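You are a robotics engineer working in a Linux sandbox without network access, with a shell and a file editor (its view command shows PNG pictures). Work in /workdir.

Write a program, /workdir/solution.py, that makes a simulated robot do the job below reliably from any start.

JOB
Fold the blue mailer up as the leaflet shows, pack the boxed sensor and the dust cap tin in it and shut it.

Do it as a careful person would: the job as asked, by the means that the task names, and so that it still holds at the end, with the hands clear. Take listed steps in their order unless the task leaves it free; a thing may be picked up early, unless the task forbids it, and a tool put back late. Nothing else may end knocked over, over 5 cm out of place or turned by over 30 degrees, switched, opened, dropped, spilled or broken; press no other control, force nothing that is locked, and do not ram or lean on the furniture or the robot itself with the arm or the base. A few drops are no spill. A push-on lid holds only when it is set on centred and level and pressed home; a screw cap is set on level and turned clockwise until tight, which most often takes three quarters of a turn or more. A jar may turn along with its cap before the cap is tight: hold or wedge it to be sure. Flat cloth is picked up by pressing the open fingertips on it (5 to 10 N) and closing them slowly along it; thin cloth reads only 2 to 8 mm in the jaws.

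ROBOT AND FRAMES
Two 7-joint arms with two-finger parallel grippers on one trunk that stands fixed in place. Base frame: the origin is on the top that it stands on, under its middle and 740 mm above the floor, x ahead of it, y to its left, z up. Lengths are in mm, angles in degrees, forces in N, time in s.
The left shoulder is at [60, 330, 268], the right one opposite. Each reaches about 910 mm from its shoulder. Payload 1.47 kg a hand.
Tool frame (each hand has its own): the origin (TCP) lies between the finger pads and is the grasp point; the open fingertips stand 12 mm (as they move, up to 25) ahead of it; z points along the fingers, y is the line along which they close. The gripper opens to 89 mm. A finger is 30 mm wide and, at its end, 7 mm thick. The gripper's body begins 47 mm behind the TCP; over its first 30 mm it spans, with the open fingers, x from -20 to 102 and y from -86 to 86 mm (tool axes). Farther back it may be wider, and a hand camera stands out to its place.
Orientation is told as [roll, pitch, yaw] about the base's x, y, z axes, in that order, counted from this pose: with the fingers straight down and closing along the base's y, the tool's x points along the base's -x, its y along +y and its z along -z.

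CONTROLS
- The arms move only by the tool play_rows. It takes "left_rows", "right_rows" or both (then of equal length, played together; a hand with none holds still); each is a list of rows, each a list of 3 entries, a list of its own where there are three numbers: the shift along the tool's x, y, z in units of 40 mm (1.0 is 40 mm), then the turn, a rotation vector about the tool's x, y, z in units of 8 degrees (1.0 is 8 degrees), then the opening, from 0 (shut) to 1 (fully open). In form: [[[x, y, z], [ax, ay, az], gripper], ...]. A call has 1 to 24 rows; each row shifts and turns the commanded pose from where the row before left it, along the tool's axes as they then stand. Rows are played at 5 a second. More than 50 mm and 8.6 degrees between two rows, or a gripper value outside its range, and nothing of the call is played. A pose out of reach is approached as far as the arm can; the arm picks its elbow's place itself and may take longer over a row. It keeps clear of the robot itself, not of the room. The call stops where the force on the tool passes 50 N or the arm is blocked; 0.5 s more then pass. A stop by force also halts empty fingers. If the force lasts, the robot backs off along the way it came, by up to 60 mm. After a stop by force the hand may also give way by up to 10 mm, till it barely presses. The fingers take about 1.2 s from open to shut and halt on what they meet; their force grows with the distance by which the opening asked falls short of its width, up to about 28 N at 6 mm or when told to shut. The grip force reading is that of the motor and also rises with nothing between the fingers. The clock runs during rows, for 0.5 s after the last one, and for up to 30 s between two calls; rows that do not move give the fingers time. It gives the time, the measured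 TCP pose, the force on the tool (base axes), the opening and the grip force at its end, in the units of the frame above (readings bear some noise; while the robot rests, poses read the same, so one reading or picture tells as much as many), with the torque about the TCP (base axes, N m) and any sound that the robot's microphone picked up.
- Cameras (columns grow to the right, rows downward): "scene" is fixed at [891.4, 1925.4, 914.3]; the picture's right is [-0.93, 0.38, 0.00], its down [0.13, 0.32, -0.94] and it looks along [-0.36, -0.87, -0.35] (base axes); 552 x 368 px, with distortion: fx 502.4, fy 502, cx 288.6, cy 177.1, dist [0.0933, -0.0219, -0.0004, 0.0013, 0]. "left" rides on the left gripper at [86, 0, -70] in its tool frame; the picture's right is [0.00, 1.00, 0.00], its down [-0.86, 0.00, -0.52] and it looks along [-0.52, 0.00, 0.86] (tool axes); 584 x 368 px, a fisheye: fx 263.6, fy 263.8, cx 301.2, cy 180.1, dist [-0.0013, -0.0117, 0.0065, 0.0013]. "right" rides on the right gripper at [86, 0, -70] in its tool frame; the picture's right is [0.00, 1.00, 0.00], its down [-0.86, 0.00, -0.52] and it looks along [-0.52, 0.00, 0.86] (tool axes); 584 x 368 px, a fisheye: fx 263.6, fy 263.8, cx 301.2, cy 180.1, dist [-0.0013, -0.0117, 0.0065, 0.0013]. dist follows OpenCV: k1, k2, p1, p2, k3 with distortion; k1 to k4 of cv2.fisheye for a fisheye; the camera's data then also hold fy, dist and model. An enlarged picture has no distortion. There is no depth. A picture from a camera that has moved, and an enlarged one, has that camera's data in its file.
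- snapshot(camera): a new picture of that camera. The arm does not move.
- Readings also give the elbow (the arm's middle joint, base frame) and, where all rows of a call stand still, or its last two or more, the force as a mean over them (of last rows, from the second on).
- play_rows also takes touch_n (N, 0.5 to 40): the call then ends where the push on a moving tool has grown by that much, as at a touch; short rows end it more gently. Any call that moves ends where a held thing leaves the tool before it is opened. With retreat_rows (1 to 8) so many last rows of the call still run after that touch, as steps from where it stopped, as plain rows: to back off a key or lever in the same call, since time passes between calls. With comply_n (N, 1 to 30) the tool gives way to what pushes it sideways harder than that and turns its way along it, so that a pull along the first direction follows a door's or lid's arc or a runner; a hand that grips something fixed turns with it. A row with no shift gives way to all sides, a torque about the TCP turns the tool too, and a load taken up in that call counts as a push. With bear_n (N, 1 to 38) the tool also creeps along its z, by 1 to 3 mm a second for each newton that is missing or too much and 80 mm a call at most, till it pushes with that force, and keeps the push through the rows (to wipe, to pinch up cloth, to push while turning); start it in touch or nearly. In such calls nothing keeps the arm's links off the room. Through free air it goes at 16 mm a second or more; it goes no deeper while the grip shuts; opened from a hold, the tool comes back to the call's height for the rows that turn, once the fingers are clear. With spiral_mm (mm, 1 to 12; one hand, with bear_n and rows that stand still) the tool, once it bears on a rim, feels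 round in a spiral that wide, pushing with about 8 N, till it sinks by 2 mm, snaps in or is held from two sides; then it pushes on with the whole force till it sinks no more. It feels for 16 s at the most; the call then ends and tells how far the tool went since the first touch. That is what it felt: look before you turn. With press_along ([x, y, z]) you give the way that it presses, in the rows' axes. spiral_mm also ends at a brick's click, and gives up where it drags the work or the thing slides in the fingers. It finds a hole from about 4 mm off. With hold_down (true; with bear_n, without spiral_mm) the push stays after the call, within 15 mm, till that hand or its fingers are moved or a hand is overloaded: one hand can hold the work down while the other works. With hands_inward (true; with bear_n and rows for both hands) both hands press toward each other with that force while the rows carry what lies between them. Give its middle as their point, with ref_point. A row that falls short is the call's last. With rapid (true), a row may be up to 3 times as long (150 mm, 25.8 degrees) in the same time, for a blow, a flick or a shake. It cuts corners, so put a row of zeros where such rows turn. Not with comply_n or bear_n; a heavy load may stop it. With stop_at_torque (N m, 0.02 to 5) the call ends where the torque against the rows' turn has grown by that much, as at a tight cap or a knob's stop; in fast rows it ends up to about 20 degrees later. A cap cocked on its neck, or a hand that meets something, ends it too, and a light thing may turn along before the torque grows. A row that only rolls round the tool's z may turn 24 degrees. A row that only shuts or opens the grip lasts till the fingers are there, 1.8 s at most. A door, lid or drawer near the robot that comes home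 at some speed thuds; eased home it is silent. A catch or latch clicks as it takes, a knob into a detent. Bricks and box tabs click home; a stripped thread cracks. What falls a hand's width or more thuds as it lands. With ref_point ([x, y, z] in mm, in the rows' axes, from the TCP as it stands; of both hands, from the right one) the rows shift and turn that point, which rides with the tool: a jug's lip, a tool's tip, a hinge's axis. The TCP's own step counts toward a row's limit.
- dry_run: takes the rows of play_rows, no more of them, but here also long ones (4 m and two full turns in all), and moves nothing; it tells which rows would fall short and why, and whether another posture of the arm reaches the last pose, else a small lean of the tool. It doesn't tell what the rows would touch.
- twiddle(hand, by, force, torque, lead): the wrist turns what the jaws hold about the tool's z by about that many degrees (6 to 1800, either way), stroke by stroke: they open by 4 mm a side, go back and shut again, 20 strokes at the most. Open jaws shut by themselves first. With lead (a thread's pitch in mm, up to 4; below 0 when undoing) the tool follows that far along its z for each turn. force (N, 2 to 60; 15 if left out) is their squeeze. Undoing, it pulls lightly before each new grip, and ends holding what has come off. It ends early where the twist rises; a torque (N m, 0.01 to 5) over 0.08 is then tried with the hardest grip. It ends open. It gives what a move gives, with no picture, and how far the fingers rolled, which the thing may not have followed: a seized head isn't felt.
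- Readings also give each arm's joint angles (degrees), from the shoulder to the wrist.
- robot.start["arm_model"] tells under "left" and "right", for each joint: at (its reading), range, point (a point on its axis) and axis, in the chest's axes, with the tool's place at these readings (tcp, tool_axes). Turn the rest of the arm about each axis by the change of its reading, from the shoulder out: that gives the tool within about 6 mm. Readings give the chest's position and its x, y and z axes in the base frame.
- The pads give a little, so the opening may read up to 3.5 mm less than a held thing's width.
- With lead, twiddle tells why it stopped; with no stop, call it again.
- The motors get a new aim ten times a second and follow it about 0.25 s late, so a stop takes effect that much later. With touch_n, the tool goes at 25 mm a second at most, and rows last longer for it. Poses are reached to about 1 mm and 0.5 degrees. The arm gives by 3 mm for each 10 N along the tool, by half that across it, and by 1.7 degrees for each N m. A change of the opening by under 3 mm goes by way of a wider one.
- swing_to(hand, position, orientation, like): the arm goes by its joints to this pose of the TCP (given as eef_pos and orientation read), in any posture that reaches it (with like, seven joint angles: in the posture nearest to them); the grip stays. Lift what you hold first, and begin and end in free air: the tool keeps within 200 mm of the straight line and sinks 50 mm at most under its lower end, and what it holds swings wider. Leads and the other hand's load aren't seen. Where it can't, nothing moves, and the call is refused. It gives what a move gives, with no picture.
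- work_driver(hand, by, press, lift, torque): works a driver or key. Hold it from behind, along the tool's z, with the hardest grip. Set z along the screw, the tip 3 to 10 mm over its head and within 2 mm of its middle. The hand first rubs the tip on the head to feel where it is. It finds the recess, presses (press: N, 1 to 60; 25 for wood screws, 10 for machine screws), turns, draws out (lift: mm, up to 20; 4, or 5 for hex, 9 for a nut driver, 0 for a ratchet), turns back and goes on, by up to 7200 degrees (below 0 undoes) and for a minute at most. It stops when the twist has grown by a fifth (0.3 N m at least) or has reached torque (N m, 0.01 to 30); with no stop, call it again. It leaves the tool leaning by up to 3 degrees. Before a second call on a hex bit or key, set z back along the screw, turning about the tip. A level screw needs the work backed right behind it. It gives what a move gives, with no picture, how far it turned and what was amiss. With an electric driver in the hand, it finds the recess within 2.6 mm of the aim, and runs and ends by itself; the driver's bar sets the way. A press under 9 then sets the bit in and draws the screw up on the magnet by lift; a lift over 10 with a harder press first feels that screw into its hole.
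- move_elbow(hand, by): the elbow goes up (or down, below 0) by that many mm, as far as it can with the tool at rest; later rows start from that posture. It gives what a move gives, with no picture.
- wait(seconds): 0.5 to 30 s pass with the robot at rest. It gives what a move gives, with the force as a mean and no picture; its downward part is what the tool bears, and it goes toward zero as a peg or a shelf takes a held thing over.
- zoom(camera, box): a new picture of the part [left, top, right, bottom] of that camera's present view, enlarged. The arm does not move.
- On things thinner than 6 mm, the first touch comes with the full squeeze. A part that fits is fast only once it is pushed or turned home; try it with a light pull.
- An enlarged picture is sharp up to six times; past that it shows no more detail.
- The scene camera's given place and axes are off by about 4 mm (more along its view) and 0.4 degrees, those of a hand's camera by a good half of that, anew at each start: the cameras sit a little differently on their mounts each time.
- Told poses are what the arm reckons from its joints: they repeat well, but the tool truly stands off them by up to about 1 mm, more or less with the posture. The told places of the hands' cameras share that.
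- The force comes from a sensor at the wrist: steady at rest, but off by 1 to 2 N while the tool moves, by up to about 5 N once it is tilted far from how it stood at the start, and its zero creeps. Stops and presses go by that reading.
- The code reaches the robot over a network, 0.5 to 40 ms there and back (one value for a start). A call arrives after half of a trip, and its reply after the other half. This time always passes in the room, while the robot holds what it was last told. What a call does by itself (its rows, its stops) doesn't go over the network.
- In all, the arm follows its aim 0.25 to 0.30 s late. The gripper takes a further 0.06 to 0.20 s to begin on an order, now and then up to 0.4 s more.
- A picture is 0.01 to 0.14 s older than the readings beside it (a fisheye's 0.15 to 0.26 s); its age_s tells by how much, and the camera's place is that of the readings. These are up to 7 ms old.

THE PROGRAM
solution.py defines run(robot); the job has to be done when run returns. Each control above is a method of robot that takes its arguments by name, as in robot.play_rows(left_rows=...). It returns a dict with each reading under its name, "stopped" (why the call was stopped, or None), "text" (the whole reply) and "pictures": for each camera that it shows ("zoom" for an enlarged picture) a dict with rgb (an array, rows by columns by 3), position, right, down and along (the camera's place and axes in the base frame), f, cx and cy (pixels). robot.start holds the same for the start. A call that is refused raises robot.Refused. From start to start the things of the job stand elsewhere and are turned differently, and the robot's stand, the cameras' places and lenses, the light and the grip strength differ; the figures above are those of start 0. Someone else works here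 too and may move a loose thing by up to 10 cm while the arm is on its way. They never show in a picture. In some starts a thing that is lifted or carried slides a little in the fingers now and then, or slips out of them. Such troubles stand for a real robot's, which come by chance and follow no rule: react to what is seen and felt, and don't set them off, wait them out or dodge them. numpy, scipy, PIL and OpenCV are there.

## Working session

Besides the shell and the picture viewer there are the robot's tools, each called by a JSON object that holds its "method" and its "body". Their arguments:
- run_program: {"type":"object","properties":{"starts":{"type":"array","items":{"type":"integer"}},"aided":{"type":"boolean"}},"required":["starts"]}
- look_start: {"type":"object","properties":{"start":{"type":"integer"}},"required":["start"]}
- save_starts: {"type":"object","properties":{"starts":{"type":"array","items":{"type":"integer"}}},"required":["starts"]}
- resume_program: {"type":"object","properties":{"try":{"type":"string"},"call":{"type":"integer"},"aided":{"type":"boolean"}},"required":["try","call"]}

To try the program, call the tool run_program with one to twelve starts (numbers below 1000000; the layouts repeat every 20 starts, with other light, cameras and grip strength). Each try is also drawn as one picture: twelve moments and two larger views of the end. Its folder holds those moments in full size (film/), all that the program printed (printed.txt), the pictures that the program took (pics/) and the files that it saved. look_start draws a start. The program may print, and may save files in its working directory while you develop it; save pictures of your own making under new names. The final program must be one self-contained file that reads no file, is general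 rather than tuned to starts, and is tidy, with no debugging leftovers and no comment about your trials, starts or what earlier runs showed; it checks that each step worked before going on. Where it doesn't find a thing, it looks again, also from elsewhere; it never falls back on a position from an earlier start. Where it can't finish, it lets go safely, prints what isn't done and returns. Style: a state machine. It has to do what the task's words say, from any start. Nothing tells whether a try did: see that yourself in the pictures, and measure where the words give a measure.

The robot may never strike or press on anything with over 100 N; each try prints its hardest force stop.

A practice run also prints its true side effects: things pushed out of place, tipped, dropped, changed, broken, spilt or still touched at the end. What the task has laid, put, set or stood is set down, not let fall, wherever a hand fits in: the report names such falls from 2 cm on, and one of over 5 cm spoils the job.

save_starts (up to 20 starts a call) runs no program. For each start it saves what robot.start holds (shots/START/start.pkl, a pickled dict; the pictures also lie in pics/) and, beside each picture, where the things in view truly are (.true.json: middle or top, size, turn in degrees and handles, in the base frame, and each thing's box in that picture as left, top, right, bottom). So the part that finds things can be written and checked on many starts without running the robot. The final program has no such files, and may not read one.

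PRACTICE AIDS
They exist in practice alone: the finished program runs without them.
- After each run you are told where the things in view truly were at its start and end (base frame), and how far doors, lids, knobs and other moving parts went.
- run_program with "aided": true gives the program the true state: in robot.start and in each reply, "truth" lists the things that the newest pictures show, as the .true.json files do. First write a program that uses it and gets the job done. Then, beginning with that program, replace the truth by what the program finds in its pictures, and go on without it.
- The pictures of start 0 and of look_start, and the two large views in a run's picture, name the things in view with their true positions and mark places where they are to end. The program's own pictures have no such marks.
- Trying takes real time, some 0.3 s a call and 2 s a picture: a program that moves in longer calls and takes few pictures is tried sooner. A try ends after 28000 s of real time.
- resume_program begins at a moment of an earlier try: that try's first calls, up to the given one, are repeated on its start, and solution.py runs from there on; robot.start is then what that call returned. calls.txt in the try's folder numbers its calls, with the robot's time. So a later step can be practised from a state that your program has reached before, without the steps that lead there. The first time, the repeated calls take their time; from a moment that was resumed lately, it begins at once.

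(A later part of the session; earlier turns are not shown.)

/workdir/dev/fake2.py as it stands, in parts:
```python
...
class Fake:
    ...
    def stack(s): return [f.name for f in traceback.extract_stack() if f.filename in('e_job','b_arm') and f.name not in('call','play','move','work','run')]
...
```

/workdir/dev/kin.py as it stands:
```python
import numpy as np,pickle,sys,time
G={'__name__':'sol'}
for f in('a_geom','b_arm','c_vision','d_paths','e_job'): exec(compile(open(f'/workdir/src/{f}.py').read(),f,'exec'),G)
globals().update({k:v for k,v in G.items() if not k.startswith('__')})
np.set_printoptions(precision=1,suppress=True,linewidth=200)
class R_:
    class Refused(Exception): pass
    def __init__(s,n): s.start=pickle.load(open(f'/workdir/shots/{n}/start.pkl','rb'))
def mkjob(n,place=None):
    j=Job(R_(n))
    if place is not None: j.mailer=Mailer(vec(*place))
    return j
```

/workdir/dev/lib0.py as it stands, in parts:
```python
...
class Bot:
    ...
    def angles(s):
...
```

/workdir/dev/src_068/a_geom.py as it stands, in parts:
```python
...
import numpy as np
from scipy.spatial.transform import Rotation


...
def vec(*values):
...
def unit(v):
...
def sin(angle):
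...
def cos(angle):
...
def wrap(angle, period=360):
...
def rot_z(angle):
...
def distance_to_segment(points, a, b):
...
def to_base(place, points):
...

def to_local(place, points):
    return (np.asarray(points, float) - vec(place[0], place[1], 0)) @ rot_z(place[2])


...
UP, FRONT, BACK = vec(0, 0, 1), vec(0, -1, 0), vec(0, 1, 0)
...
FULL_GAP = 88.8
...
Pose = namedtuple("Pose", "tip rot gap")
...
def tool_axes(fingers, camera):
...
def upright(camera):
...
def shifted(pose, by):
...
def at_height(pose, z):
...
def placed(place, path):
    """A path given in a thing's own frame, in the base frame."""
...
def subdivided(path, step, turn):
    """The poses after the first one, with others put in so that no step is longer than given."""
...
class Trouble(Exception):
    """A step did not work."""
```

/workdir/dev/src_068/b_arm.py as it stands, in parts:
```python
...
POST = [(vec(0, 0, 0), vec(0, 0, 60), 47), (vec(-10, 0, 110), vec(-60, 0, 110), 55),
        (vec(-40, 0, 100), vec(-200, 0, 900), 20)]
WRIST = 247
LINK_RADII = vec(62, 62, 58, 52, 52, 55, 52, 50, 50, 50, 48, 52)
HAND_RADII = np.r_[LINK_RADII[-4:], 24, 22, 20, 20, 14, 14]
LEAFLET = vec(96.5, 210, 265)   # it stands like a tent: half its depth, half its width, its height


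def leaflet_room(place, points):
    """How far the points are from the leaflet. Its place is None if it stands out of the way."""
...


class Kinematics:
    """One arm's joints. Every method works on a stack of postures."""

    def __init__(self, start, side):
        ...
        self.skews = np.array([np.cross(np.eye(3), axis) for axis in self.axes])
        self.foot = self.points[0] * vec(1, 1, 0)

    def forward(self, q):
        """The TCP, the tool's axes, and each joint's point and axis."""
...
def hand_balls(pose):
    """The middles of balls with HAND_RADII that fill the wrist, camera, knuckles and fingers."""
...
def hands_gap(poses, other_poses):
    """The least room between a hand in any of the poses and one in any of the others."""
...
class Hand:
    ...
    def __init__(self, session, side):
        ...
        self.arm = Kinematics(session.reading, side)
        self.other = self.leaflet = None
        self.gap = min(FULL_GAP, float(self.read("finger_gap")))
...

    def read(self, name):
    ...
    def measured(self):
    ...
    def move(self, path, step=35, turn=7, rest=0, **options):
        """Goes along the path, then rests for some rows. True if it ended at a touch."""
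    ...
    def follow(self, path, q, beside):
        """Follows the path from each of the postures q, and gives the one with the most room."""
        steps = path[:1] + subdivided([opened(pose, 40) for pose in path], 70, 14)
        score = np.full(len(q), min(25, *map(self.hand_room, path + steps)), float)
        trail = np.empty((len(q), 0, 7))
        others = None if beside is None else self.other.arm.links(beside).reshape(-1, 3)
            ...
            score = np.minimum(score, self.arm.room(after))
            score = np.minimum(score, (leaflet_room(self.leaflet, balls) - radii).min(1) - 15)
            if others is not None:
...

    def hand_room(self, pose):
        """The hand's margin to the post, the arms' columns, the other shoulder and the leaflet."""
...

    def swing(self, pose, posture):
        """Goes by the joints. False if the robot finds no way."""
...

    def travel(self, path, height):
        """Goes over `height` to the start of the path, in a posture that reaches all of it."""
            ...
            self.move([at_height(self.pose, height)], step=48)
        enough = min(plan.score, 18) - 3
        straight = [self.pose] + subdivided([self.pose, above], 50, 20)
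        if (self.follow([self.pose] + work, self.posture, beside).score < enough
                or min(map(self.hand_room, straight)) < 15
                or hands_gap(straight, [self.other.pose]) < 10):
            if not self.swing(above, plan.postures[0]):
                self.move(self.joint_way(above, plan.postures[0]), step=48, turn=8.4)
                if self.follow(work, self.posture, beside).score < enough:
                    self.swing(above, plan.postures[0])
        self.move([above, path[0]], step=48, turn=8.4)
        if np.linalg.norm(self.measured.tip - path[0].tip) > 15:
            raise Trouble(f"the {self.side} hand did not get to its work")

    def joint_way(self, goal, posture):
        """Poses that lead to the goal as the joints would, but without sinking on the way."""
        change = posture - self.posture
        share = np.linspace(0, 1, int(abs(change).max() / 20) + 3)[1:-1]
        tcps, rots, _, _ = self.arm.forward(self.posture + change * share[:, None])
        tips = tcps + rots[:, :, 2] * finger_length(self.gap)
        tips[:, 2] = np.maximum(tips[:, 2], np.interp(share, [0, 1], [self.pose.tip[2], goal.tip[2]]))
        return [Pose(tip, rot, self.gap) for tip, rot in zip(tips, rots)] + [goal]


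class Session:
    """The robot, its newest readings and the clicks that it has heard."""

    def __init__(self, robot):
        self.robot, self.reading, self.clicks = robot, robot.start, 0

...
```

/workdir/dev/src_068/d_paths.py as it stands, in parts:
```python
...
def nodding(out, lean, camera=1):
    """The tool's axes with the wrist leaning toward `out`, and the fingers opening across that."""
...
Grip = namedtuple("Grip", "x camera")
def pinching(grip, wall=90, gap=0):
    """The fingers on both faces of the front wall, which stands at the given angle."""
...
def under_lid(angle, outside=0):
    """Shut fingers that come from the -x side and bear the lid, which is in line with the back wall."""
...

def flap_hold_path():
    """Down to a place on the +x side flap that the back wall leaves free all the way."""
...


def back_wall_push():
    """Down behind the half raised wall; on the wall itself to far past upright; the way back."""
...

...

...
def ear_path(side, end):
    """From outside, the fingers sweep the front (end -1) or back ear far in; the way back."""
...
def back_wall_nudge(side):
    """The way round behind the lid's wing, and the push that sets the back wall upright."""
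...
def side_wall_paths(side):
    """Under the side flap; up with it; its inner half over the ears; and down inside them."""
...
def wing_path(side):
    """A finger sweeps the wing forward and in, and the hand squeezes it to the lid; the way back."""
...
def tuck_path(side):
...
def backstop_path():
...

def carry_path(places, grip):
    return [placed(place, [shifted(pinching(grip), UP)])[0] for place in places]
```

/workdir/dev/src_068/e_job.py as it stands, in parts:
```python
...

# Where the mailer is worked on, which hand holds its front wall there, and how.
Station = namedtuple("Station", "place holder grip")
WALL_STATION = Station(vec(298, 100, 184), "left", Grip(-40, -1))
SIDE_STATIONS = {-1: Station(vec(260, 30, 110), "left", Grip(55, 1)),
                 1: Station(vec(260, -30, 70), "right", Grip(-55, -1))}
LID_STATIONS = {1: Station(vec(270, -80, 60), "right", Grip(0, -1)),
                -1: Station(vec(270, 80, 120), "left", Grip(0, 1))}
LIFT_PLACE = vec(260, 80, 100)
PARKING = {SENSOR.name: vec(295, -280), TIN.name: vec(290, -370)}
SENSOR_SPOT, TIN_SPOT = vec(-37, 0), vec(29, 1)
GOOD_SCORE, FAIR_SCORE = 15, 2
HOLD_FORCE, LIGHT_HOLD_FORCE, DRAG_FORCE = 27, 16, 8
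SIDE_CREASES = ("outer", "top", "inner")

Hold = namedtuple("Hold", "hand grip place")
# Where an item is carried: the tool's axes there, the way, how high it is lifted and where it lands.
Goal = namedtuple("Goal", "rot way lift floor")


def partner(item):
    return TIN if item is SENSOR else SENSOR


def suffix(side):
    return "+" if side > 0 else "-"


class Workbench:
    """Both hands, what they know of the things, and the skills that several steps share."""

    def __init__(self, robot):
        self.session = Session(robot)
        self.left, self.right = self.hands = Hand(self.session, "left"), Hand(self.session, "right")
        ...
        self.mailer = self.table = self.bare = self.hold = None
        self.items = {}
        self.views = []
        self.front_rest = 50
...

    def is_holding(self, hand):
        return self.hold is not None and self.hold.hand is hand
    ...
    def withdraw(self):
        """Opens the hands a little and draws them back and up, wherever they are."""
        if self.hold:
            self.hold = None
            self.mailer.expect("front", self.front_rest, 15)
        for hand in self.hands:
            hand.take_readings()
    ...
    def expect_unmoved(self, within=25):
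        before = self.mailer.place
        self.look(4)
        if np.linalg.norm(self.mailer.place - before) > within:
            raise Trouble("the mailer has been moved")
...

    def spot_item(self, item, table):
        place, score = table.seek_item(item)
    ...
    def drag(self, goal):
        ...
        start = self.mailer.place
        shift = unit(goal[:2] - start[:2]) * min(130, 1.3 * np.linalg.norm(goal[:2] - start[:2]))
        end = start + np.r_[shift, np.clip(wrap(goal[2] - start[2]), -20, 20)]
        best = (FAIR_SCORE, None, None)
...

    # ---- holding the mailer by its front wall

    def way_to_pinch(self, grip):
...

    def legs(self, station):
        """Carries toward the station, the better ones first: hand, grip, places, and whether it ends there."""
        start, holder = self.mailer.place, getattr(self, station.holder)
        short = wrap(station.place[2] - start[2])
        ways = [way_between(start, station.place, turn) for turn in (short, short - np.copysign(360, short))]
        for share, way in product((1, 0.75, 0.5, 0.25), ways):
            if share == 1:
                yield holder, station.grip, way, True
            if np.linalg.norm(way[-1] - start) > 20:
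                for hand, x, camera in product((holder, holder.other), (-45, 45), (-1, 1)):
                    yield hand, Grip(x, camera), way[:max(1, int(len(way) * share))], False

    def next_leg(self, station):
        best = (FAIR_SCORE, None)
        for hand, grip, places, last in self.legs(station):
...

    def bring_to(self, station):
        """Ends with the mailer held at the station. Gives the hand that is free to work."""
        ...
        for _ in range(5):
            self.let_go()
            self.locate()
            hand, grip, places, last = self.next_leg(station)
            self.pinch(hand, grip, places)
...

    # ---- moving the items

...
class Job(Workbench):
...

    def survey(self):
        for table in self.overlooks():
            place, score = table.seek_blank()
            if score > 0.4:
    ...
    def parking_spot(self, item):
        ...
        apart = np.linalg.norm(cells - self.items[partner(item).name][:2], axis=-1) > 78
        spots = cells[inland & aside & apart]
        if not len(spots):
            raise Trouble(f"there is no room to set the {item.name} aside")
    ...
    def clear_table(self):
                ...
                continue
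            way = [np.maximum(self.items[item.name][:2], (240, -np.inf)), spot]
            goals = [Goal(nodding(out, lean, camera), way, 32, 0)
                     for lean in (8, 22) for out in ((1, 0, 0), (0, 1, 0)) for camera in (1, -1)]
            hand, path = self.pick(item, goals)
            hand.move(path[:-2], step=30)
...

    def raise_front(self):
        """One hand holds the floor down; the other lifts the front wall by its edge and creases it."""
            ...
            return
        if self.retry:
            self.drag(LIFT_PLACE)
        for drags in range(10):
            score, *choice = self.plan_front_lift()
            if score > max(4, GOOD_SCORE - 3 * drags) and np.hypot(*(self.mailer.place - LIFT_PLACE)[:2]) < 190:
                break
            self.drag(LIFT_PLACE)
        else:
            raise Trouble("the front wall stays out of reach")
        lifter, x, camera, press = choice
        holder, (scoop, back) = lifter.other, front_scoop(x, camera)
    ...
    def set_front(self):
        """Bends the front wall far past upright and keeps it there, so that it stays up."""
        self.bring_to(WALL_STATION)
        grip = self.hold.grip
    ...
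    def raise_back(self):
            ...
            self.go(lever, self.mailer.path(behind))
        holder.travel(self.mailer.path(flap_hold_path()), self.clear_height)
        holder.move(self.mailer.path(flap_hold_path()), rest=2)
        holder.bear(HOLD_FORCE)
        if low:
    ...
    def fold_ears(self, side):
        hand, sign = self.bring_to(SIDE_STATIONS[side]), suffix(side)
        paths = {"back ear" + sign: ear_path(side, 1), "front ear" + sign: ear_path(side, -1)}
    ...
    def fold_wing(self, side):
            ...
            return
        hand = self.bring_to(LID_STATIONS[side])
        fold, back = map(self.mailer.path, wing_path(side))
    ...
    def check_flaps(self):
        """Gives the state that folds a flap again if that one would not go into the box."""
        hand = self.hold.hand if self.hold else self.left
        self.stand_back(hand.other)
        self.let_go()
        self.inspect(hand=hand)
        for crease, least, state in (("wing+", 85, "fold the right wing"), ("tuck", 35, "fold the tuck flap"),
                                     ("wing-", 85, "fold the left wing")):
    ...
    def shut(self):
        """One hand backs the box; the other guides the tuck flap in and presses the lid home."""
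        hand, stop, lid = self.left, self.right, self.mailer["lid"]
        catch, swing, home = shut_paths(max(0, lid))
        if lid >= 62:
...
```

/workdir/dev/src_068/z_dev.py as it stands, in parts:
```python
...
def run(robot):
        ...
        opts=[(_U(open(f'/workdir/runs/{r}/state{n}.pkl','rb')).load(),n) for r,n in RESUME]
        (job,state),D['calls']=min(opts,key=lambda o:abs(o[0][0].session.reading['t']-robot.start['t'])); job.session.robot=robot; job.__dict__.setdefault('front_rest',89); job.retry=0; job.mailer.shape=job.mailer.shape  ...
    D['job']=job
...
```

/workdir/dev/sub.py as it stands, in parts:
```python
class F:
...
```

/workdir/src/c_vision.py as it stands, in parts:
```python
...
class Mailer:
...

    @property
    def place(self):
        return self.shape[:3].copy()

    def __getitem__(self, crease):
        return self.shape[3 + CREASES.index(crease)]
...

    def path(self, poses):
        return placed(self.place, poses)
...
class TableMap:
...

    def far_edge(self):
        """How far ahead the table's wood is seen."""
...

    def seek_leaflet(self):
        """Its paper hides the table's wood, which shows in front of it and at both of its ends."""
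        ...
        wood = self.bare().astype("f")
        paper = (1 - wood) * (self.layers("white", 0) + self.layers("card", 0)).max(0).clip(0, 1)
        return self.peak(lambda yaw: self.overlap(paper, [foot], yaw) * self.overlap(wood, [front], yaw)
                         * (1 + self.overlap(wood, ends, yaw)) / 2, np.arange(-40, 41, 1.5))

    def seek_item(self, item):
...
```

View /tmp/a.png

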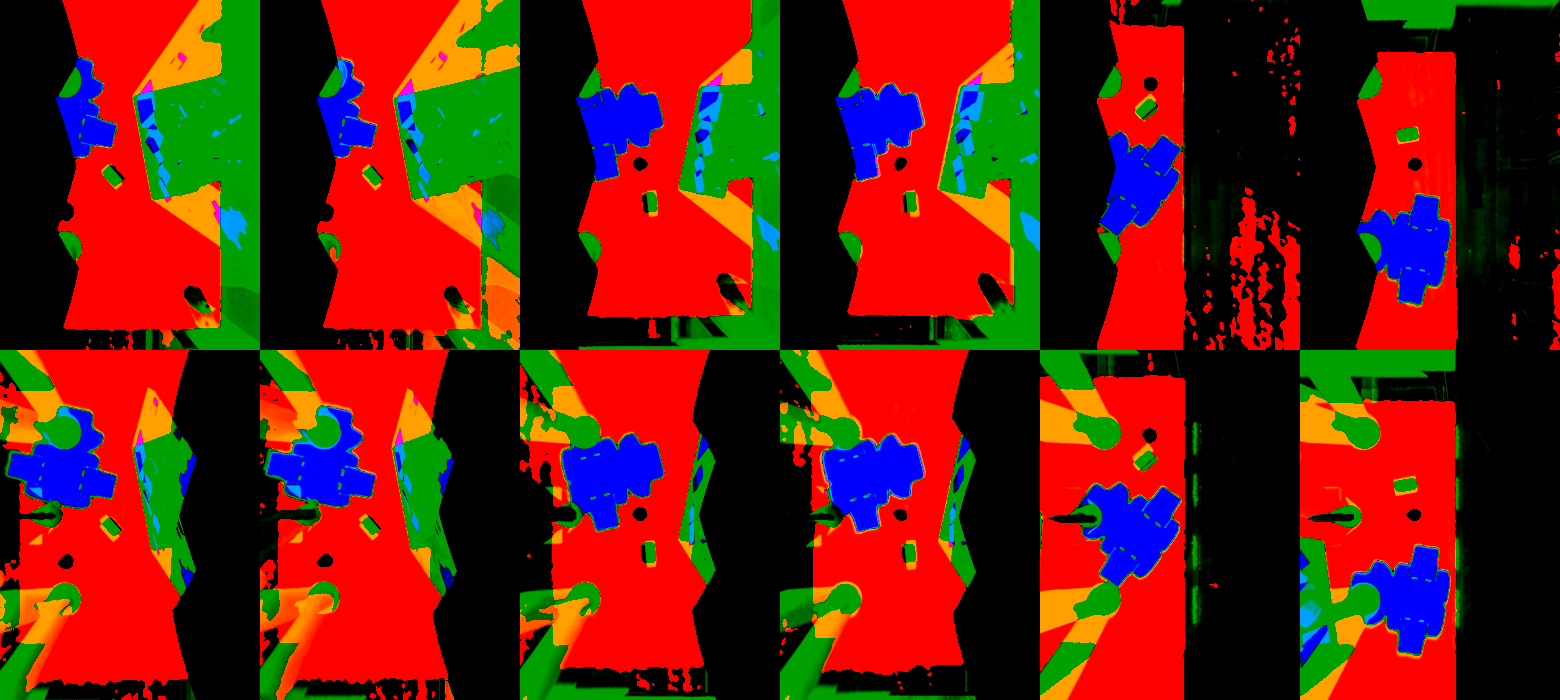

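```bash
cd /workdir; cat > /tmp/e2.py <<'E'
exec(open('/workdir/dev/sub.py').read())
# ---- vision
C.between('    def far_edge(self):','    def seek_leaflet(self):','''    def far_edge(self, beyond):
        """The x at which the table's wood ends."""
        wood, ahead = self.bare().sum(0), self.cells[0, :-4, 0]
        return ahead[np.argmax((wood[:-4] - wood[4:]) * (ahead > beyond))]

''')
C('''        paper = (1 - wood) * (self.layers("white", 0) + self.layers("card", 0)).max(0).clip(0, 1)
        return self.peak(lambda yaw: self.overlap(paper, [foot], yaw) * self.overlap(wood, [front], yaw)
                         * (1 + self.overlap(wood, ends, yaw)) / 2, np.arange(-40, 41, 1.5))
''','''        white = (1 - wood) * self.layers("white", 0).max(0)
        paper = np.maximum(white, (1 - wood) * self.layers("card", 0).max(0))

        def score_at(yaw):
            hidden = self.overlap(paper, [foot], yaw) * ramp(self.overlap(white, [foot], yaw), 0.1, 0.3)
            return hidden * self.overlap(wood, [front], yaw) * (1 + self.overlap(wood, ends, yaw)) / 2

        return self.peak(score_at, np.arange(-45, 46, 1.5))
''')
# ---- geometry
A('''from scipy.spatial.transform import Rotation
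''','''from scipy.sparse import csr_matrix
from scipy.sparse.csgraph import dijkstra
from scipy.spatial.transform import Rotation
''')
A('''def to_local(place, points):''','''def to_bases(places, points):
    """The same points of a thing, for each of its places."""
    x, y, yaw = places.T[..., None]
    a, b, z = points.T
    return np.stack([x + a * cos(yaw) - b * sin(yaw), y + a * sin(yaw) + b * cos(yaw), z + 0 * x], -1)


def to_local(place, points):''')
# ---- arm
B.between('def leaflet_room(place, points):','class Kinematics:','''# What the robot faces from one side of the table: the leaflet's place, and the x of the room's wall.
Backdrop = namedtuple("Backdrop", "leaflet wall")


def backdrop_room(backdrop, points):
    """How far the points are from the leaflet, the wall and the odds and ends that lie along it."""
    if backdrop is None:
        return np.full(points.shape[:-1], np.inf)
    x, y, z = np.moveaxis(abs(to_local(backdrop.leaflet, points)), -1, 0)
    beyond = np.array([0.94 * (x - LEAFLET[0] * (1 - z / LEAFLET[2])), y - LEAFLET[1], z - LEAFLET[2]])
    leaflet = np.linalg.norm(np.maximum(beyond, 0), axis=0) + np.minimum(beyond.max(0), 0)
    wall = backdrop.wall - points[..., 0]
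    return np.minimum(leaflet, np.clip(z - 80, wall - 120, wall))


''')
B('''its height

#''','''its height

#''',0) if False else None
B('self.other = self.leaflet = None','self.other = self.backdrop = None')
B('(leaflet_room(self.leaflet, balls) - radii).min(1) - 15)','(backdrop_room(self.backdrop, balls) - radii).min(1) - 15)')
B('''        score = np.full(len(q), min(25, *map(self.hand_room, path + steps)), float)
''','''        score = np.full(len(q), min(25, self.hand_room(path + steps)), float)
''')
B.between('    def hand_room(self, pose):','    def swing(self, pose, posture):','''    def hand_room(self, poses):
        return self.ball_room(np.array([hand_balls(pose) for pose in poses])).min()

    def ball_room(self, balls):
        """The margin of a hand's balls to the post, the arms' columns, the other shoulder and the backdrop."""
        columns = [(hand.arm.foot, hand.arm.foot + UP * 288, 60) for hand in (self, self.other)]
        shoulder = np.linalg.norm(balls[:, :5] - self.other.arm.shoulder, axis=-1) - vec(198, 198, 198, 198, 160)
        trunk = [distance_to_segment(balls[:, 3:], a, b) - r - HAND_RADII[3:] + 8 for a, b, r in POST + columns]
        return np.hstack([shoulder / 2, backdrop_room(self.backdrop, balls) - HAND_RADII - 10] + trunk).min(1)

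    def rough_score(self, path, places):
        """A quick bound on the score of a path in a thing's frame, for each of the thing's places."""
        score = np.full(len(places), 25.0)
        for pose in path:
            left = score > 0
            balls = to_bases(places[left], hand_balls(pose))
            span = np.linalg.norm(balls[:, 0] - self.arm.shoulder, axis=1)
            score[left] = np.min([score[left], self.ball_room(balls), (span - 190) / 2, (ARM_SPAN - span) / 2], 0)
        return score

''')
B('''        self.foot = self.points[0] * vec(1, 1, 0)
''','''        self.foot = self.points[0] * vec(1, 1, 0)
        self.shoulder = self.foot + UP * 268
''')
B('''WRIST = 247
''','''WRIST, ARM_SPAN = 247, 700   # from the TCP to the wrist, and from there to the shoulder at most
''')
B.between('        enough = min(plan.score, 18) - 3','    def joint_way(self, goal, posture):','''        enough = min(plan.score, 18) - 3
        straight = [self.pose] + subdivided([self.pose, above], 50, 20)
        if (self.follow([self.pose] + work, self.posture, beside).score < enough
                or self.hand_room(straight) < 15 or hands_gap(straight, [self.other.pose]) < 10):
            if self.backdrop:
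                work = self.gateway(work) + work
                plan = self.plan(work, beside)
                if plan.postures is None:
                    raise Trouble(f"the {self.side} hand has no way round the leaflet")
                self.move(self.gateway([self.pose]), step=48)
            if not self.swing(work[0], plan.postures[0]):
                self.move(self.joint_way(work[0], plan.postures[0]), step=48, turn=8.4)
                if self.follow(work, self.posture, beside).score < enough:
                    self.swing(work[0], plan.postures[0])
        self.move([above, path[0]], step=48, turn=8.4)
        if np.linalg.norm(self.measured.tip - path[0].tip) > 15:
            raise Trouble(f"the {self.side} hand did not get to its work")

    def gateway(self, path):
        """The path's first pose, drawn up and in to where the arm swings clear of the backdrop."""
        balls = hand_balls(path[0])
        lift = UP * max(0, LEAFLET[2] + 60 - (balls[:, 2] - HAND_RADII).min())
        out = (balls[0] - self.arm.foot) * vec(1, 1, 0)
        gates = [shifted(path[0], lift - unit(out) * max(0, np.linalg.norm(out) - span)) for span in (430, 520, 350)]
        scores = [self.plan([gate, path[0]], self.other.posture).score for gate in gates]
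        return [gates[np.argmax(np.minimum(scores, 10))]]

''')
E
python3 /tmp/e2.py; sed -n 1,30p src/b_arm.py; cat > /tmp/t.py <<'E'
exec(open('/workdir/dev/kin.py').read())
j=mkjob(10); a=j.right.arm
q=np.array([[0,0,0,e,0,30,0.] for e in range(-10,230,10)]); tcp,rot,p,_=a.forward(q)
print(a.limits.T); print(np.linalg.norm(tcp-rot[:,:,2]*WRIST-a.shoulder,axis=1))
t=time.time(); print(j.right.plan([Pose(vec(300,0,35),upright((1,0,0)),0)]).score,time.time()-t)
t=time.time(); print(j.right.plan(placed(vec(260,30,110),sum(side_wall_paths(-1),[]))).score,time.time()-t)
E
python3 /tmp/t.py
```

```text
# ---------------------------------------------------------------- arms

# The trunk's post between the arms, as capsules: two ends and a radius.
POST = [(vec(0, 0, 0), vec(0, 0, 60), 47), (vec(-10, 0, 110), vec(-60, 0, 110), 55),
        (vec(-40, 0, 100), vec(-200, 0, 900), 20)]
WRIST, ARM_SPAN = 247, 700   # from the TCP to the wrist, and from there to the shoulder at most
LINK_RADII = vec(62, 62, 58, 52, 52, 55, 52, 50, 50, 50, 48, 52)
HAND_RADII = np.r_[LINK_RADII[-4:], 24, 22, 20, 20, 14, 14]
LEAFLET = vec(96.5, 210, 265)   # it stands like a tent: half its depth, half its width, its height


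# What the robot faces from one side of the table: the leaflet's place, and the x of the room's wall.
Backdrop = namedtuple("Backdrop", "leaflet wall")


def backdrop_room(backdrop, points):
    """How far the points are from the leaflet, the wall and the odds and ends that lie along it."""
    if backdrop is None:
        return np.full(points.shape[:-1], np.inf)
    x, y, z = np.moveaxis(abs(to_local(backdrop.leaflet, points)), -1, 0)
    beyond = np.array([0.94 * (x - LEAFLET[0] * (1 - z / LEAFLET[2])), y - LEAFLET[1], z - LEAFLET[2]])
    leaflet = np.linalg.norm(np.maximum(beyond, 0), axis=0) + np.minimum(beyond.max(0), 0)
    wall = backdrop.wall - points[..., 0]
    return np.minimum(leaflet, np.clip(z - 80, wall - 120, wall))


class Kinematics:
    """One arm's joints. Every method works on a stack of postures."""

    def __init__(self, start, side):
[[-175. -116. -175.   -3. -175.  -95. -175.]
 [ 175.  118.  175.  181.  175.  178.  175.]]
[661.  679.4 692.8 701.1 704.1 701.9 694.5 682.  664.4 641.9 614.6 582.9 547.  507.2 463.9 417.5 368.5 317.7 265.8 214.4 166.2 126.9 108.8 122.1]
24.706269448838373 0.013382673263549805
24.122235449204368 0.03603339195251465
```

```bash
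cd /workdir; cat > /tmp/e3.py <<'E'
exec(open('/workdir/dev/sub.py').read())
B('np.clip(z - 80, wall - 120, wall)','np.clip(z - 80, wall - 140, wall)')
B('''its height


# What''','''its height

# What''')
P.between('def flap_hold_path():','def back_wall_push():','''def flap_hold_paths():
    """Ways down to a place on the +x side flap that the back wall leaves free all the way."""
    def down(azimuth, lean, camera):
        rot = tool_axes(-(sin(lean) * rot_z(azimuth)[:, 0] + cos(lean) * UP), rot_z(camera)[:, 0])
        return [Pose(vec(187, 0, z), rot, 0) for z in (60, 5 + 16 * sin(lean))]

    return [down(60, 15, -120), down(-60, 15, -90), down(-60, 15, 90), down(-70, 30, -90), down(-70, 30, 90)]


''')
P('''def carry_path(places, grip):''','''class Floorplan:
    """A grid of places for the mailer, and the cheapest ways to slide it there from where it is."""

    AXES = np.arange(20.0, 481, 20), np.arange(-400.0, 401, 20), np.arange(0.0, 360, 15)
    PLACES = np.stack(np.meshgrid(*AXES, indexing="ij"), -1).reshape(-1, 3)

    def __init__(self, start, room):
        """`room` tells for each place how far the mailer would be from touching something."""
        nodes = np.arange(len(room)).reshape([len(axis) for axis in self.AXES])
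        tails = np.tile(nodes.ravel(), 27)
        heads = np.concatenate([np.roll(nodes, step, (0, 1, 2)).ravel() for step in product((-1, 0, 1), repeat=3)])
        lengths = np.linalg.norm(self.offset(self.PLACES[tails], self.PLACES[heads]), axis=1)
        toll = 1 + (np.maximum(35 - room, 0) / 8) ** 2
        near = lengths < 40
        graph = csr_matrix(((lengths * toll[heads])[near], (tails[near], heads[near])))
        self.start = start
        self.cost, self.before = dijkstra(graph, indices=self.node(start), return_predecessors=True)

    @staticmethod
    def offset(a, b):
        return np.concatenate([(b - a)[..., :2], wrap((b - a)[..., 2:])], -1)

    def node(self, place):
        return np.argmin(np.linalg.norm(self.offset(place, self.PLACES), axis=1))

    def way_to(self, goal):
        """The places after the start, smoothed, and with a yaw that runs on from the start's."""
        nodes = [self.node(goal)]
        while self.before[nodes[0]] >= 0:
            nodes.insert(0, self.before[nodes[0]])
        way = np.array([self.start, *self.PLACES[nodes[1:-1]], goal])
        way[:, 2] = np.unwrap(way[:, 2], period=360)
        for _ in range(2):
            way[1:-1] = (way[:-2] + way[1:-1] + way[2:]) / 3
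        return way[1:]


def carry_path(places, grip):''')

J.between('# Where the mailer is worked on','LIFT_PLACE = ','''# Where the mailer is worked on, which hand holds its front wall there, and how.
Station = namedtuple("Station", "place holder grip")
# A piece of work: its station on an open table, the shapes that the mailer takes in it, the free
# hand's path, and paths of which the holder must manage one after it has let go.
Task = namedtuple("Task", "name usual folds work after")


def back_wall_task():
    lever = [under_lid(0, 100)] + [under_lid(a) for a in range(0, 131, 26)] + sum(back_wall_push()[:2], [])
    folds = [{"back": angle} for angle in (0, 45, 90, 145)]
    return Task("back wall", Station(vec(298, 100, 184), "left", Grip(-40, -1)), folds, lever, flap_hold_paths())


def side_task(side):
    work = sum([*ear_path(side, 1), *ear_path(side, -1), *side_wall_paths(side)], [])
    usual = Station(vec(260, -30 * side, 90 - 20 * side), "right" if side > 0 else "left", Grip(-55 * side, -side))
    return Task(f"side {side}", usual, [{}], work + back_wall_nudge(side)[0], [])


def lid_task(side):
    work = sum(wing_path(side) + (tuck_path(side) if side < 0 else ()), [])
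    usual = Station(vec(270, -80 * side, 90 - 30 * side), "right" if side > 0 else "left", Grip(0, -side))
    return Task(f"lid {side}", usual, [{}], work, [])


BACK_WALL_TASK = back_wall_task()
SIDE_TASKS = {side: side_task(side) for side in (-1, 1)}
LID_TASKS = {side: lid_task(side) for side in (-1, 1)}
PACK_TASK = Task("pack", SIDE_TASKS[1].usual, [{}], [],
                 [[Pose(vec(x, 0, z), nodding(FRONT, 8), 78) for x, z in ((-37, 150), (-17, 8), (29, 8), (29, 150))]])
SHUT_TASK = Task("shut", LID_TASKS[-1].usual, [{}], backstop_path(), [sum(shut_paths(0), [])])
''')
J('''        self.items = {}
''','''        self.items, self.stations = {}, {}
''')
J('''    def is_holding(self, hand):''','''    @property
    def backdrop(self):
        return self.left.backdrop

    def is_holding(self, hand):''')
J('''    def spot_item(self, item, table):''','''    def look_ahead(self):
        """Finds out whether the robot faces the leaflet and the wall, or has them at its back."""
        for hand in sorted(self.hands, key=lambda hand: hand.sign * hand.pose.tip[1]):
            hand.travel([Pose(vec(280, 230 * hand.sign, 370), upright((-1, 0, 0)), FULL_GAP)], 370)
        table = TableMap(self.snap())
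        leaflet, score = table.seek_leaflet()
        if score > 0.55:
            self.left.backdrop = self.right.backdrop = Backdrop(leaflet, table.far_edge(leaflet[0] + LEAFLET[0]))

    def spot_item(self, item, table):''')
J('''        shift = unit(goal[:2] - start[:2]) * min(130, 1.3 * np.linalg.norm(goal[:2] - start[:2]))
''','''        shift = (goal - start)[:2] * 130 / max(100, np.linalg.norm((goal - start)[:2]))
''')
J('''    # ---- holding the mailer by its front wall
''','''    # ---- finding room for the mailer in front of the backdrop

    def mailer_room(self, places, folds, lifted=False):
        """The mailer's margin at each place. Flat card slides under the post and the arms' feet."""
        points = np.vstack([self.mailer.outline_with(fold)[::2] for fold in folds])
        raised = lifted | (points[:, 2] > 10)
        rounds = [(hand.arm.foot, 70, raised) for hand in self.hands] + [(vec(0, 0), 55, raised)]
        rounds += [(self.items[item.name], 50, slice(None)) for item in (SENSOR, TIN) if not self.is_inside(item)]
        room = []
        for part in np.array_split(places, len(places) // 500 + 1):
            spots = to_bases(part, points)
            gaps = [np.linalg.norm(spots[:, which, :2] - middle[:2], axis=-1) - radius for middle, radius, which in rounds]
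            room.append(np.hstack([backdrop_room(self.backdrop, spots)] + gaps).min(1))
        return np.concatenate(room)

    def carrying_room(self, places):
        """The margin of the mailer with its front wall up, and of a hand that pinches that wall."""
        pinches = [hand.rough_score([pinching(Grip(x, camera))], places)
                   for hand, x, camera in product(self.hands, (-45, 45), (-1, 1))]
        return np.minimum(self.mailer_room(places, [{}, {"front": 90}]), 10 + np.max(pinches, 0))

    def floorplan(self):
        return Floorplan(self.mailer.place, self.carrying_room(Floorplan.PLACES))

    def station(self, task):
        if self.backdrop and task.name not in self.stations:
            self.stations[task.name] = self.seek_station(task)
        return self.stations.get(task.name, task.usual)

    def seek_station(self, task):
        """Of the places where there is room for the task, a good one that is not far to carry."""
        cost, room = self.floorplan().cost, self.mailer_room(Floorplan.PLACES, task.folds, lifted=True)
        places, cost, room = (values[room > 10] for values in (Floorplan.PLACES, cost, room))
        options = []
        for holder in self.hands:
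            rough = np.minimum(holder.other.rough_score(task.work, places), room)
            rough = np.minimum(rough, np.max([holder.rough_score(path, places) for path in task.after or [[]]], 0))
            rough = np.minimum(rough, holder.rough_score([pinching(task.usual.grip)], places))
            options += [(bound, toll / 150, Station(place, holder.side, task.usual.grip))
                        for bound, toll, place in zip(rough, cost, places) if bound > FAIR_SCORE]
        best = (-np.inf, None)
        for bound, toll, station in sorted(options, key=lambda option: option[1] - min(option[0], 20)):
            if min(bound, 20) - toll > best[0]:
                score = min(bound, 20, self.station_score(task, station))
                if score > FAIR_SCORE:
                    best = max(best, (score - toll, station), key=first)
        if best[1] is None:
            raise Trouble("there is no room for this step")
        return best[1]

    def station_score(self, task, station):
        holder = getattr(self, station.holder)
        demands = [(holder.other, [task.work] if task.work else []), (holder, [[pinching(station.grip)]]), (holder, task.after)]
        score = np.inf
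        for hand, paths in demands:
            if paths and score > FAIR_SCORE:
                score = min(score, max(hand.plan(placed(station.place, [at_height(path[0], 200)] + path)).score
                                       for path in paths))
        return score

    # ---- holding the mailer by its front wall
''')
C('''    def path(self, poses):''','''    def outline_with(self, fold):
        """The outline in the mailer's own frame, with some creases at other angles."""
        return on_panels([0, 0, 0] + [fold.get(crease, self[crease]) for crease in CREASES], OUTLINE, OUTLINE_PANEL)

    def path(self, poses):''')
J.between('    def legs(self, station):','    def next_leg(self, station):','''    def legs(self, station):
        """Carries toward the station, the better ones first: hand, grip, places, and whether it ends there."""
        start, holder = self.mailer.place, getattr(self, station.holder)
        short = wrap(station.place[2] - start[2])
        ways = ([self.floorplan().way_to(station.place)] if self.backdrop else
                [way_between(start, station.place, turn) for turn in (short, short - np.copysign(360, short))])
        for share, way in product((1, 0.75, 0.5, 0.25, 0.12), ways):
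            if share == 1:
                yield holder, station.grip, way, True
            if np.linalg.norm(way[-1] - start) > 20:
                for hand, x, camera in product((holder, holder.other), (-45, 45), (-1, 1)):
                    yield hand, Grip(x, camera), way[:max(1, int(len(way) * share))], False

''')
J.between('    def bring_to(self, station):','    # ---- moving the items','''    def is_at(self, station):
        return (abs(Floorplan.offset(self.mailer.place, station.place)) < vec(15, 15, 7)).all()

    def bring_to(self, task):
        """Ends with the mailer held at the task's station. Gives the hand that is free to work."""
        station = self.station(task)
        holder = getattr(self, station.holder)
        if self.hold and self.hold[:2] == (holder, station.grip) and self.is_at(station):
            return holder.other
        for _ in range(7):
            self.let_go()
            self.locate()
            hand, grip, places, last = self.next_leg(station)
            self.pinch(hand, grip, places)
            if self.carry(places) and last:
                return holder.other
        raise Trouble("the mailer does not get to its place")

    def leave_at(self, task):
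        """Ends with the mailer standing free at the task's station. Gives that station's holder."""
        station = self.station(task)
        if not self.is_at(station):
            self.bring_to(task)
        self.let_go()
        return getattr(self, station.holder)

''')
J('self.bring_to(WALL_STATION)','self.bring_to(BACK_WALL_TASK)',2)
J('SIDE_STATIONS[side]','SIDE_TASKS[side]',2)
J('LID_STATIONS[','LID_TASKS[',2)
J('''    def survey(self):
''','''    def survey(self):
        self.look_ahead()
''')
J('''        spots = cells[inland & aside & apart]
''','''        roomy = backdrop_room(self.backdrop, np.dstack([cells, np.zeros(apart.shape)])) > 110
        spots = cells[inland & aside & apart & roomy]
''')
J('''            way = [np.maximum(self.items[item.name][:2], (240, -np.inf)), spot]
            goals = [Goal(nodding(out, lean, camera), way, 32, 0)
                     for lean in (8, 22) for out in ((1, 0, 0), (0, 1, 0)) for camera in (1, -1)]
''','''            x, y, _ = self.items[item.name]
            ways = [[(max(x, 240), y), spot], [(self.lane, y), (self.lane, -150), spot]]
            goals = [Goal(nodding(out, lean, camera), way, 32, 0) for way, lean, out, camera
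                     in product(ways, (8, 22), ((1, 0, 0), (0, 1, 0)), (1, -1))]
''')
J('self.lane','LANE',2)
J('''SENSOR_SPOT, TIN_SPOT =''','''LANE = 210   # the x along which a hand passes between the post and the leaflet
SENSOR_SPOT, TIN_SPOT =''')
J.between('        if self.retry:\n            self.drag(LIFT_PLACE)','        else:\n            raise Trouble("the front wall stays','''        if self.retry:
            self.drag(self.next_stop())
        for drags in range(14):
            score, *choice = self.plan_front_lift() if self.lies_well() else (-99,)
            if score > max(4, GOOD_SCORE - 3 * drags):
                break
            self.drag(self.next_stop())
''')
J('''    def raise_front(self):''','''    def lies_well(self):
        """Whether the blank can be carried on from here once its front wall is up."""
        if self.backdrop:
            return self.carrying_room(self.mailer.place[None])[0] > 15
        return np.hypot(*(self.mailer.place - LIFT_PLACE)[:2]) < 190

    def next_stop(self):
        """Where the flat blank is dragged, so that its front wall comes within reach."""
        if not self.backdrop:
            return LIFT_PLACE
        way = self.floorplan().way_to(self.station(BACK_WALL_TASK).place)
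        near = (abs(way - self.mailer.place) < vec(80, 80, 20)).all(1)
        return way[max(0, np.argmin(np.r_[near, False]) - 1)]

    def raise_front(self):''')
J('''        holder.travel(self.mailer.path(flap_hold_path()), self.clear_height)
        holder.move(self.mailer.path(flap_hold_path()), rest=2)
''','''        hold = max(map(self.mailer.path, flap_hold_paths()), key=lambda path: min(10, holder.plan(path).score))
        holder.travel(hold, self.clear_height)
        holder.move(hold, rest=2)
''')
J.between('''        self.let_go()
        self.locate()
        way = to_base(self.mailer.place, [(np.sign''','        before = self.mailer.place\n        self.look(4)\n        above','''        self.leave_at(PACK_TASK)
        self.locate()
        way = to_base(self.mailer.place, [(np.sign(self.in_mailer(item)[0]) * 170, -35, 0), (*spot, 0)])[:, :2]
        lane = [(LANE, self.items[item.name][1]), (LANE, way[0, 1])]
        hand, path = self.pick(item, [Goal(rot_z(self.mailer.place[2]) @ rot, [*detour, *way], lift, CARD)
                                      for lift, detour in product((76, 200), ([], lane))])
        hand.move(path[:-4], step=30)
        hand.move(path[-4:-3], step=30)
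'''.replace('''        hand.move(path[:-4], step=30)
        hand.move(path[-4:-3], step=30)
''','''        hand.move(path[:-3], step=30)
'''))
J('''        hand = self.hold.hand if self.hold else self.left
        self.stand_back(hand.other)
        self.let_go()
        self.inspect(hand=hand)
''','''        if self.hold:
            self.stand_back(self.hold.hand.other)
        self.inspect(hand=self.leave_at(SHUT_TASK))
''')
J('''        hand, stop, lid = self.left, self.right, self.mailer["lid"]
''','''        hand = getattr(self, self.station(SHUT_TASK).holder)
        stop, lid = hand.other, self.mailer["lid"]
''')
Z("[h.__dict__.setdefault('leaflet',None) for h in job.hands]","[h.__dict__.setdefault('backdrop',None) for h in job.hands]; job.__dict__.setdefault('stations',{}); [h.arm.__dict__.setdefault('shoulder',h.arm.foot+UP*268) for h in job.hands]")
E
python3 /tmp/e3.py; cat > dev/st11.py <<'E'
import os; os.environ['OMP_NUM_THREADS']=os.environ['OPENBLAS_NUM_THREADS']='1'
exec(open('/workdir/dev/kin.py').read())
BD={10:Backdrop(vec(459,-83,-11),675),19:Backdrop(vec(567,-88,12),725)}
ST={10:(44,-161,193),19:(97,-155,256)}
if __name__=='__main__':
  for n in map(int,sys.argv[1:]):
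    j=mkjob(n,ST[n]); j.items={SENSOR.name:vec(270,-370,0),TIN.name:vec(280,-450,0)}
    for h in j.hands: h.backdrop=BD[n]
    side=lambda k:{c+k:90 for c in('outer','top','inner','front ear','back ear')}
    for task,after in((BACK_WALL_TASK,{'front':90,'back':88}),(SIDE_TASKS[-1],side('-')),(SIDE_TASKS[1],side('+')),(PACK_TASK,{}),(LID_TASKS[1],{'wing+':90}),(LID_TASKS[-1],{'wing-':90,'tuck':55}),(SHUT_TASK,{})):
        t=time.time()
        try:
            s=j.station(task); w=j.floorplan().way_to(s.place)
            print(n,task.name,s,'score',round(j.station_score(task,s)),'way',len(w),'room',j.carrying_room(w).round()[::2],round(time.time()-t),'s',flush=True)
            if task is BACK_WALL_TASK: print(w[::2].round().tolist())
            j.mailer.shape[:3]=s.place
        except Trouble as e: print(n,task.name,e,round(time.time()-t),'s',flush=True)
        j.mailer.expect_all({c:(a,0) for c,a in after.items()})
E
(python3 dev/st11.py 10 > /tmp/10.txt 2>&1 & python3 dev/st11.py 19 > /tmp/19.txt 2>&1; wait); cat /tmp/10.txt /tmp/19.txt
```

```text
10 back wall there is no room for this step 15 s
10 side -1 Station(place=array([300., 220., 270.]), holder='right', grip=Grip(x=55, camera=1)) score 19 way 20 room [35. 35. 35. 35. 35. 35. 35. 35. 35. 35.] 13 s
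10 side 1 Station(place=array([300., 240.,  90.]), holder='right', grip=Grip(x=-55, camera=-1)) score 20 way 12 room [34. 35. 35. 33. 35. 35.] 14 s
10 pack Station(place=array([300., 240.,  90.]), holder='left', grip=Grip(x=-55, camera=-1)) score 25 way 1 room [35.] 14 s
10 lid 1 Station(place=array([360., 280., 225.]), holder='left', grip=Grip(x=0, camera=-1)) score 21 way 9 room [35. 35. 34. 35. 35.] 24 s
10 lid -1 Station(place=array([320., 260.,  90.]), holder='left', grip=Grip(x=0, camera=1)) score 15 way 9 room [35. 35. 35. 35. 35.] 27 s
10 shut Station(place=array([220., 140., 120.]), holder='left', grip=Grip(x=0, camera=1)) score 20 way 6 room [35. 35. 35.] 16 s
19 back wall there is no room for this step 15 s
19 side -1 Station(place=array([ 380., -280.,  300.]), holder='right', grip=Grip(x=55, camera=1)) score 22 way 17 room [ 8. 32. 31. 28. 35. 35. 35. 35. 35.] 18 s
19 side 1 Station(place=array([320., 200.,  90.]), holder='right', grip=Grip(x=-55, camera=-1)) score 24 way 24 room [35. 35. 35. 35. 35. 35. 35. 34. 35. 35. 33. 35.] 22 s
19 pack Station(place=array([320., 200.,  90.]), holder='left', grip=Grip(x=-55, camera=-1)) score 25 way 1 room [35.] 14 s
19 lid 1 Station(place=array([320., 200.,  45.]), holder='right', grip=Grip(x=0, camera=-1)) score 22 way 3 room [35. 35.] 15 s
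19 lid -1 Station(place=array([320., 200., 105.]), holder='right', grip=Grip(x=0, camera=1)) score 23 way 4 room [35. 35.] 15 s
19 shut Station(place=array([320., 200., 120.]), holder='left', grip=Grip(x=0, camera=1)) score 24 way 1 room [35.] 15 s
```

```bash
cd /workdir; cat > dev/st12.py <<'E'
exec(open('/workdir/dev/st11.py').read().split("if __name__")[0])
def mir(path,m): return path if m>0 else [Pose(p.tip*vec(-1,1,1),np.diag([-1,1,1.])@p.rot@np.diag([1,-1,1.]),p.gap) for p in path]
for n in map(int,sys.argv[1:]):
    j=mkjob(n,ST[n]); j.items={SENSOR.name:vec(270,-370,0),TIN.name:vec(280,-450,0)}
    for h in j.hands: h.backdrop=BD[n]
    j.mailer.expect('front',90,0); T=BACK_WALL_TASK
    PL=np.stack(np.meshgrid(np.arange(100.,481,20),np.arange(-300.,461,20),np.arange(0.,360,15),indexing='ij'),-1).reshape(-1,3)
    room=j.mailer_room(PL,T.folds,lifted=True); print(n,(room>5).sum()); PL=PL[room>5]; room=room[room>5]
    for lever,m in product(j.hands,(1,-1)):
        w=mir(T.work,m); r=lever.rough_score(w,PL); out=[]
        for p,ro,a in zip(PL[r>2],room[r>2],r[r>2]):
            a=min(a,lever.plan(placed(p,[at_height(w[0],130)]+w)).score)
            if a<2: continue
            h=lever.other
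            def sc(path): 
                path=mir(path,m); b=h.rough_score(path,p[None])[0]
                return round(min(b,h.plan(placed(p,path)).score) if b>0 else b)
            g=[sc([pinching(Grip(x,c))]) for x in(-40,0,45) for c in(-1,1)]
            f=[sc(q) for q in flap_hold_paths()]
            out.append((min(round(a),max(g),max(f),round(ro)),min(round(a),max(g),round(ro)),p.tolist(),round(ro),round(a),g,f))
        print(n,'lever',lever.side,m,(r>2).sum(),len(out))
        for o in sorted(out,reverse=True)[:6]+sorted(out,key=lambda o:-o[1])[:4]: print('   ',o)
E
(python3 dev/st12.py 10 > /tmp/10.txt 2>&1 & python3 dev/st12.py 19 > /tmp/19.txt 2>&1; wait); cat /tmp/10.txt /tmp/19.txt
```

```text
10 193
10 lever left 1 65 65
    (12, 12, [280.0, 360.0, 330.0], 16, 12, [-19, -19, -2, -2, 18, 18], [-37, 12, 18, -1, -1])
    (10, 10, [280.0, 360.0, 315.0], 20, 18, [-21, -21, -8, -8, 10, 10], [-7, 9, 10, -7, -7])
    (9, 9, [280.0, 380.0, 330.0], 30, 15, [-19, -19, -2, -2, 9, 9], [-45, 16, 16, 6, 6])
    (9, 9, [280.0, 380.0, 315.0], 21, 20, [-19, -19, -8, -8, 9, 9], [-16, 23, 25, 12, 13])
    (8, 8, [260.0, 380.0, 330.0], 14, 8, [-28, -28, -12, -12, 8, 8], [-39, 21, 21, 20, 20])
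    (2, 14, [300.0, 360.0, 330.0], 25, 19, [-9, -9, 8, 8, 14, 14], [-42, 0, 2, -2, -2])
    (2, 14, [300.0, 360.0, 330.0], 25, 19, [-9, -9, 8, 8, 14, 14], [-42, 0, 2, -2, -2])
    (1, 12, [280.0, 340.0, 315.0], 16, 15, [-22, -22, -7, -7, 12, 12], [1, -2, -2, -13, -13])
    (12, 12, [280.0, 360.0, 330.0], 16, 12, [-19, -19, -2, -2, 18, 18], [-37, 12, 18, -1, -1])
    (10, 10, [280.0, 360.0, 315.0], 20, 18, [-21, -21, -8, -8, 10, 10], [-7, 9, 10, -7, -7])
10 lever left -1 52 52
    (8, 8, [340.0, 360.0, 45.0], 12, 20, [-32, -32, -13, -13, 8, 8], [-35, 11, -10, 25, 1])
    (7, 7, [340.0, 340.0, 45.0], 7, 15, [-23, -23, -4, -4, 17, 17], [-28, 18, -5, 25, 7])
    (7, 7, [320.0, 360.0, 45.0], 7, 15, [-28, -28, -9, -9, 12, 12], [-42, 4, -16, 22, -5])
    (7, 7, [300.0, 380.0, 45.0], 7, 14, [-33, -33, -14, -14, 7, 7], [-56, -10, -26, 9, -17])
    (4, 4, [320.0, 340.0, 30.0], 6, 4, [-10, -10, 6, 6, 24, 24], [-62, -16, -28, 5, -22])
    (4, 4, [320.0, 320.0, 30.0], 7, 4, [-1, -1, 15, 15, 25, 25], [-54, -8, -24, 11, -15])
    (8, 8, [340.0, 360.0, 45.0], 12, 20, [-32, -32, -13, -13, 8, 8], [-35, 11, -10, 25, 1])
    (7, 7, [300.0, 380.0, 45.0], 7, 14, [-33, -33, -14, -14, 7, 7], [-56, -10, -26, 9, -17])
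    (7, 7, [320.0, 360.0, 45.0], 7, 15, [-28, -28, -9, -9, 12, 12], [-42, 4, -16, 22, -5])
    (7, 7, [340.0, 340.0, 45.0], 7, 15, [-23, -23, -4, -4, 17, 17], [-28, 18, -5, 25, 7])
10 lever right 1 0 0
10 lever right -1 0 0
19 949
19 lever left 1 215 209
    (20, 22, [300.0, 340.0, 315.0], 42, 23, [-12, -12, 3, 3, 22, 22], [-6, 17, 20, 7, 7])
    (18, 18, [300.0, 360.0, 315.0], 40, 25, [-11, -11, 2, 2, 18, 18], [-13, 23, 25, 24, 25])
    (15, 15, [280.0, 280.0, 300.0], 18, 17, [-19, -19, -4, -4, 15, 15], [4, 24, 12, 25, 25])
    (14, 14, [320.0, 360.0, 315.0], 32, 25, [-4, -4, 5, 5, 14, 14], [-20, 22, 24, 17, 18])
    (14, 14, [300.0, 360.0, 330.0], 27, 19, [-9, -9, 8, 8, 14, 14], [-42, 18, 18, 7, 7])
    (12, 24, [320.0, 340.0, 315.0], 32, 25, [-2, -2, 13, 13, 24, 24], [-12, 11, 12, 2, 1])
    (-3, 25, [320.0, 320.0, 315.0], 32, 25, [-1, -1, 15, 15, 25, 25], [-4, -3, -3, -3, -3])
    (12, 24, [320.0, 340.0, 315.0], 32, 25, [-2, -2, 13, 13, 24, 24], [-12, 11, 12, 2, 1])
    (2, 22, [300.0, 320.0, 315.0], 41, 22, [-11, -11, 5, 5, 25, 25], [2, 0, 0, -99, -99])
    (20, 22, [300.0, 340.0, 315.0], 42, 23, [-12, -12, 3, 3, 22, 22], [-6, 17, 20, 7, 7])
19 lever left -1 132 124
    (23, 23, [340.0, 300.0, 30.0], 30, 23, [3, 3, 20, 20, 25, 25], [-40, 6, -14, 24, -3])
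    (20, 20, [340.0, 280.0, 30.0], 20, 20, [11, 11, 25, 25, 25, 25], [-32, 14, -8, 25, 3])
    (17, 24, [340.0, 320.0, 30.0], 34, 24, [-6, -6, 11, 11, 25, 25], [-48, -2, -19, 17, -10])
    (17, 17, [380.0, 320.0, 45.0], 22, 22, [-24, -24, -5, -5, 17, 17], [-9, 25, 14, 25, 25])
    (16, 16, [380.0, 300.0, 45.0], 22, 16, [-16, -16, 4, 4, 25, 23], [-1, 25, 20, 25, 25])
    (13, 13, [360.0, 340.0, 45.0], 22, 21, [-28, -28, -9, -9, 13, 13], [-22, 25, 1, 25, 14])
    (17, 24, [340.0, 320.0, 30.0], 34, 24, [-6, -6, 11, 11, 25, 25], [-48, -2, -19, 17, -10])
    (23, 23, [340.0, 300.0, 30.0], 30, 23, [3, 3, 20, 20, 25, 25], [-40, 6, -14, 24, -3])
    (11, 20, [320.0, 320.0, 30.0], 21, 20, [-1, -1, 15, 15, 25, 25], [-54, -8, -24, 11, -15])
    (20, 20, [340.0, 280.0, 30.0], 20, 20, [11, 11, 25, 25, 25, 25], [-32, 14, -8, 25, 3])
19 lever right 1 13 0
19 lever right -1 4 0
```

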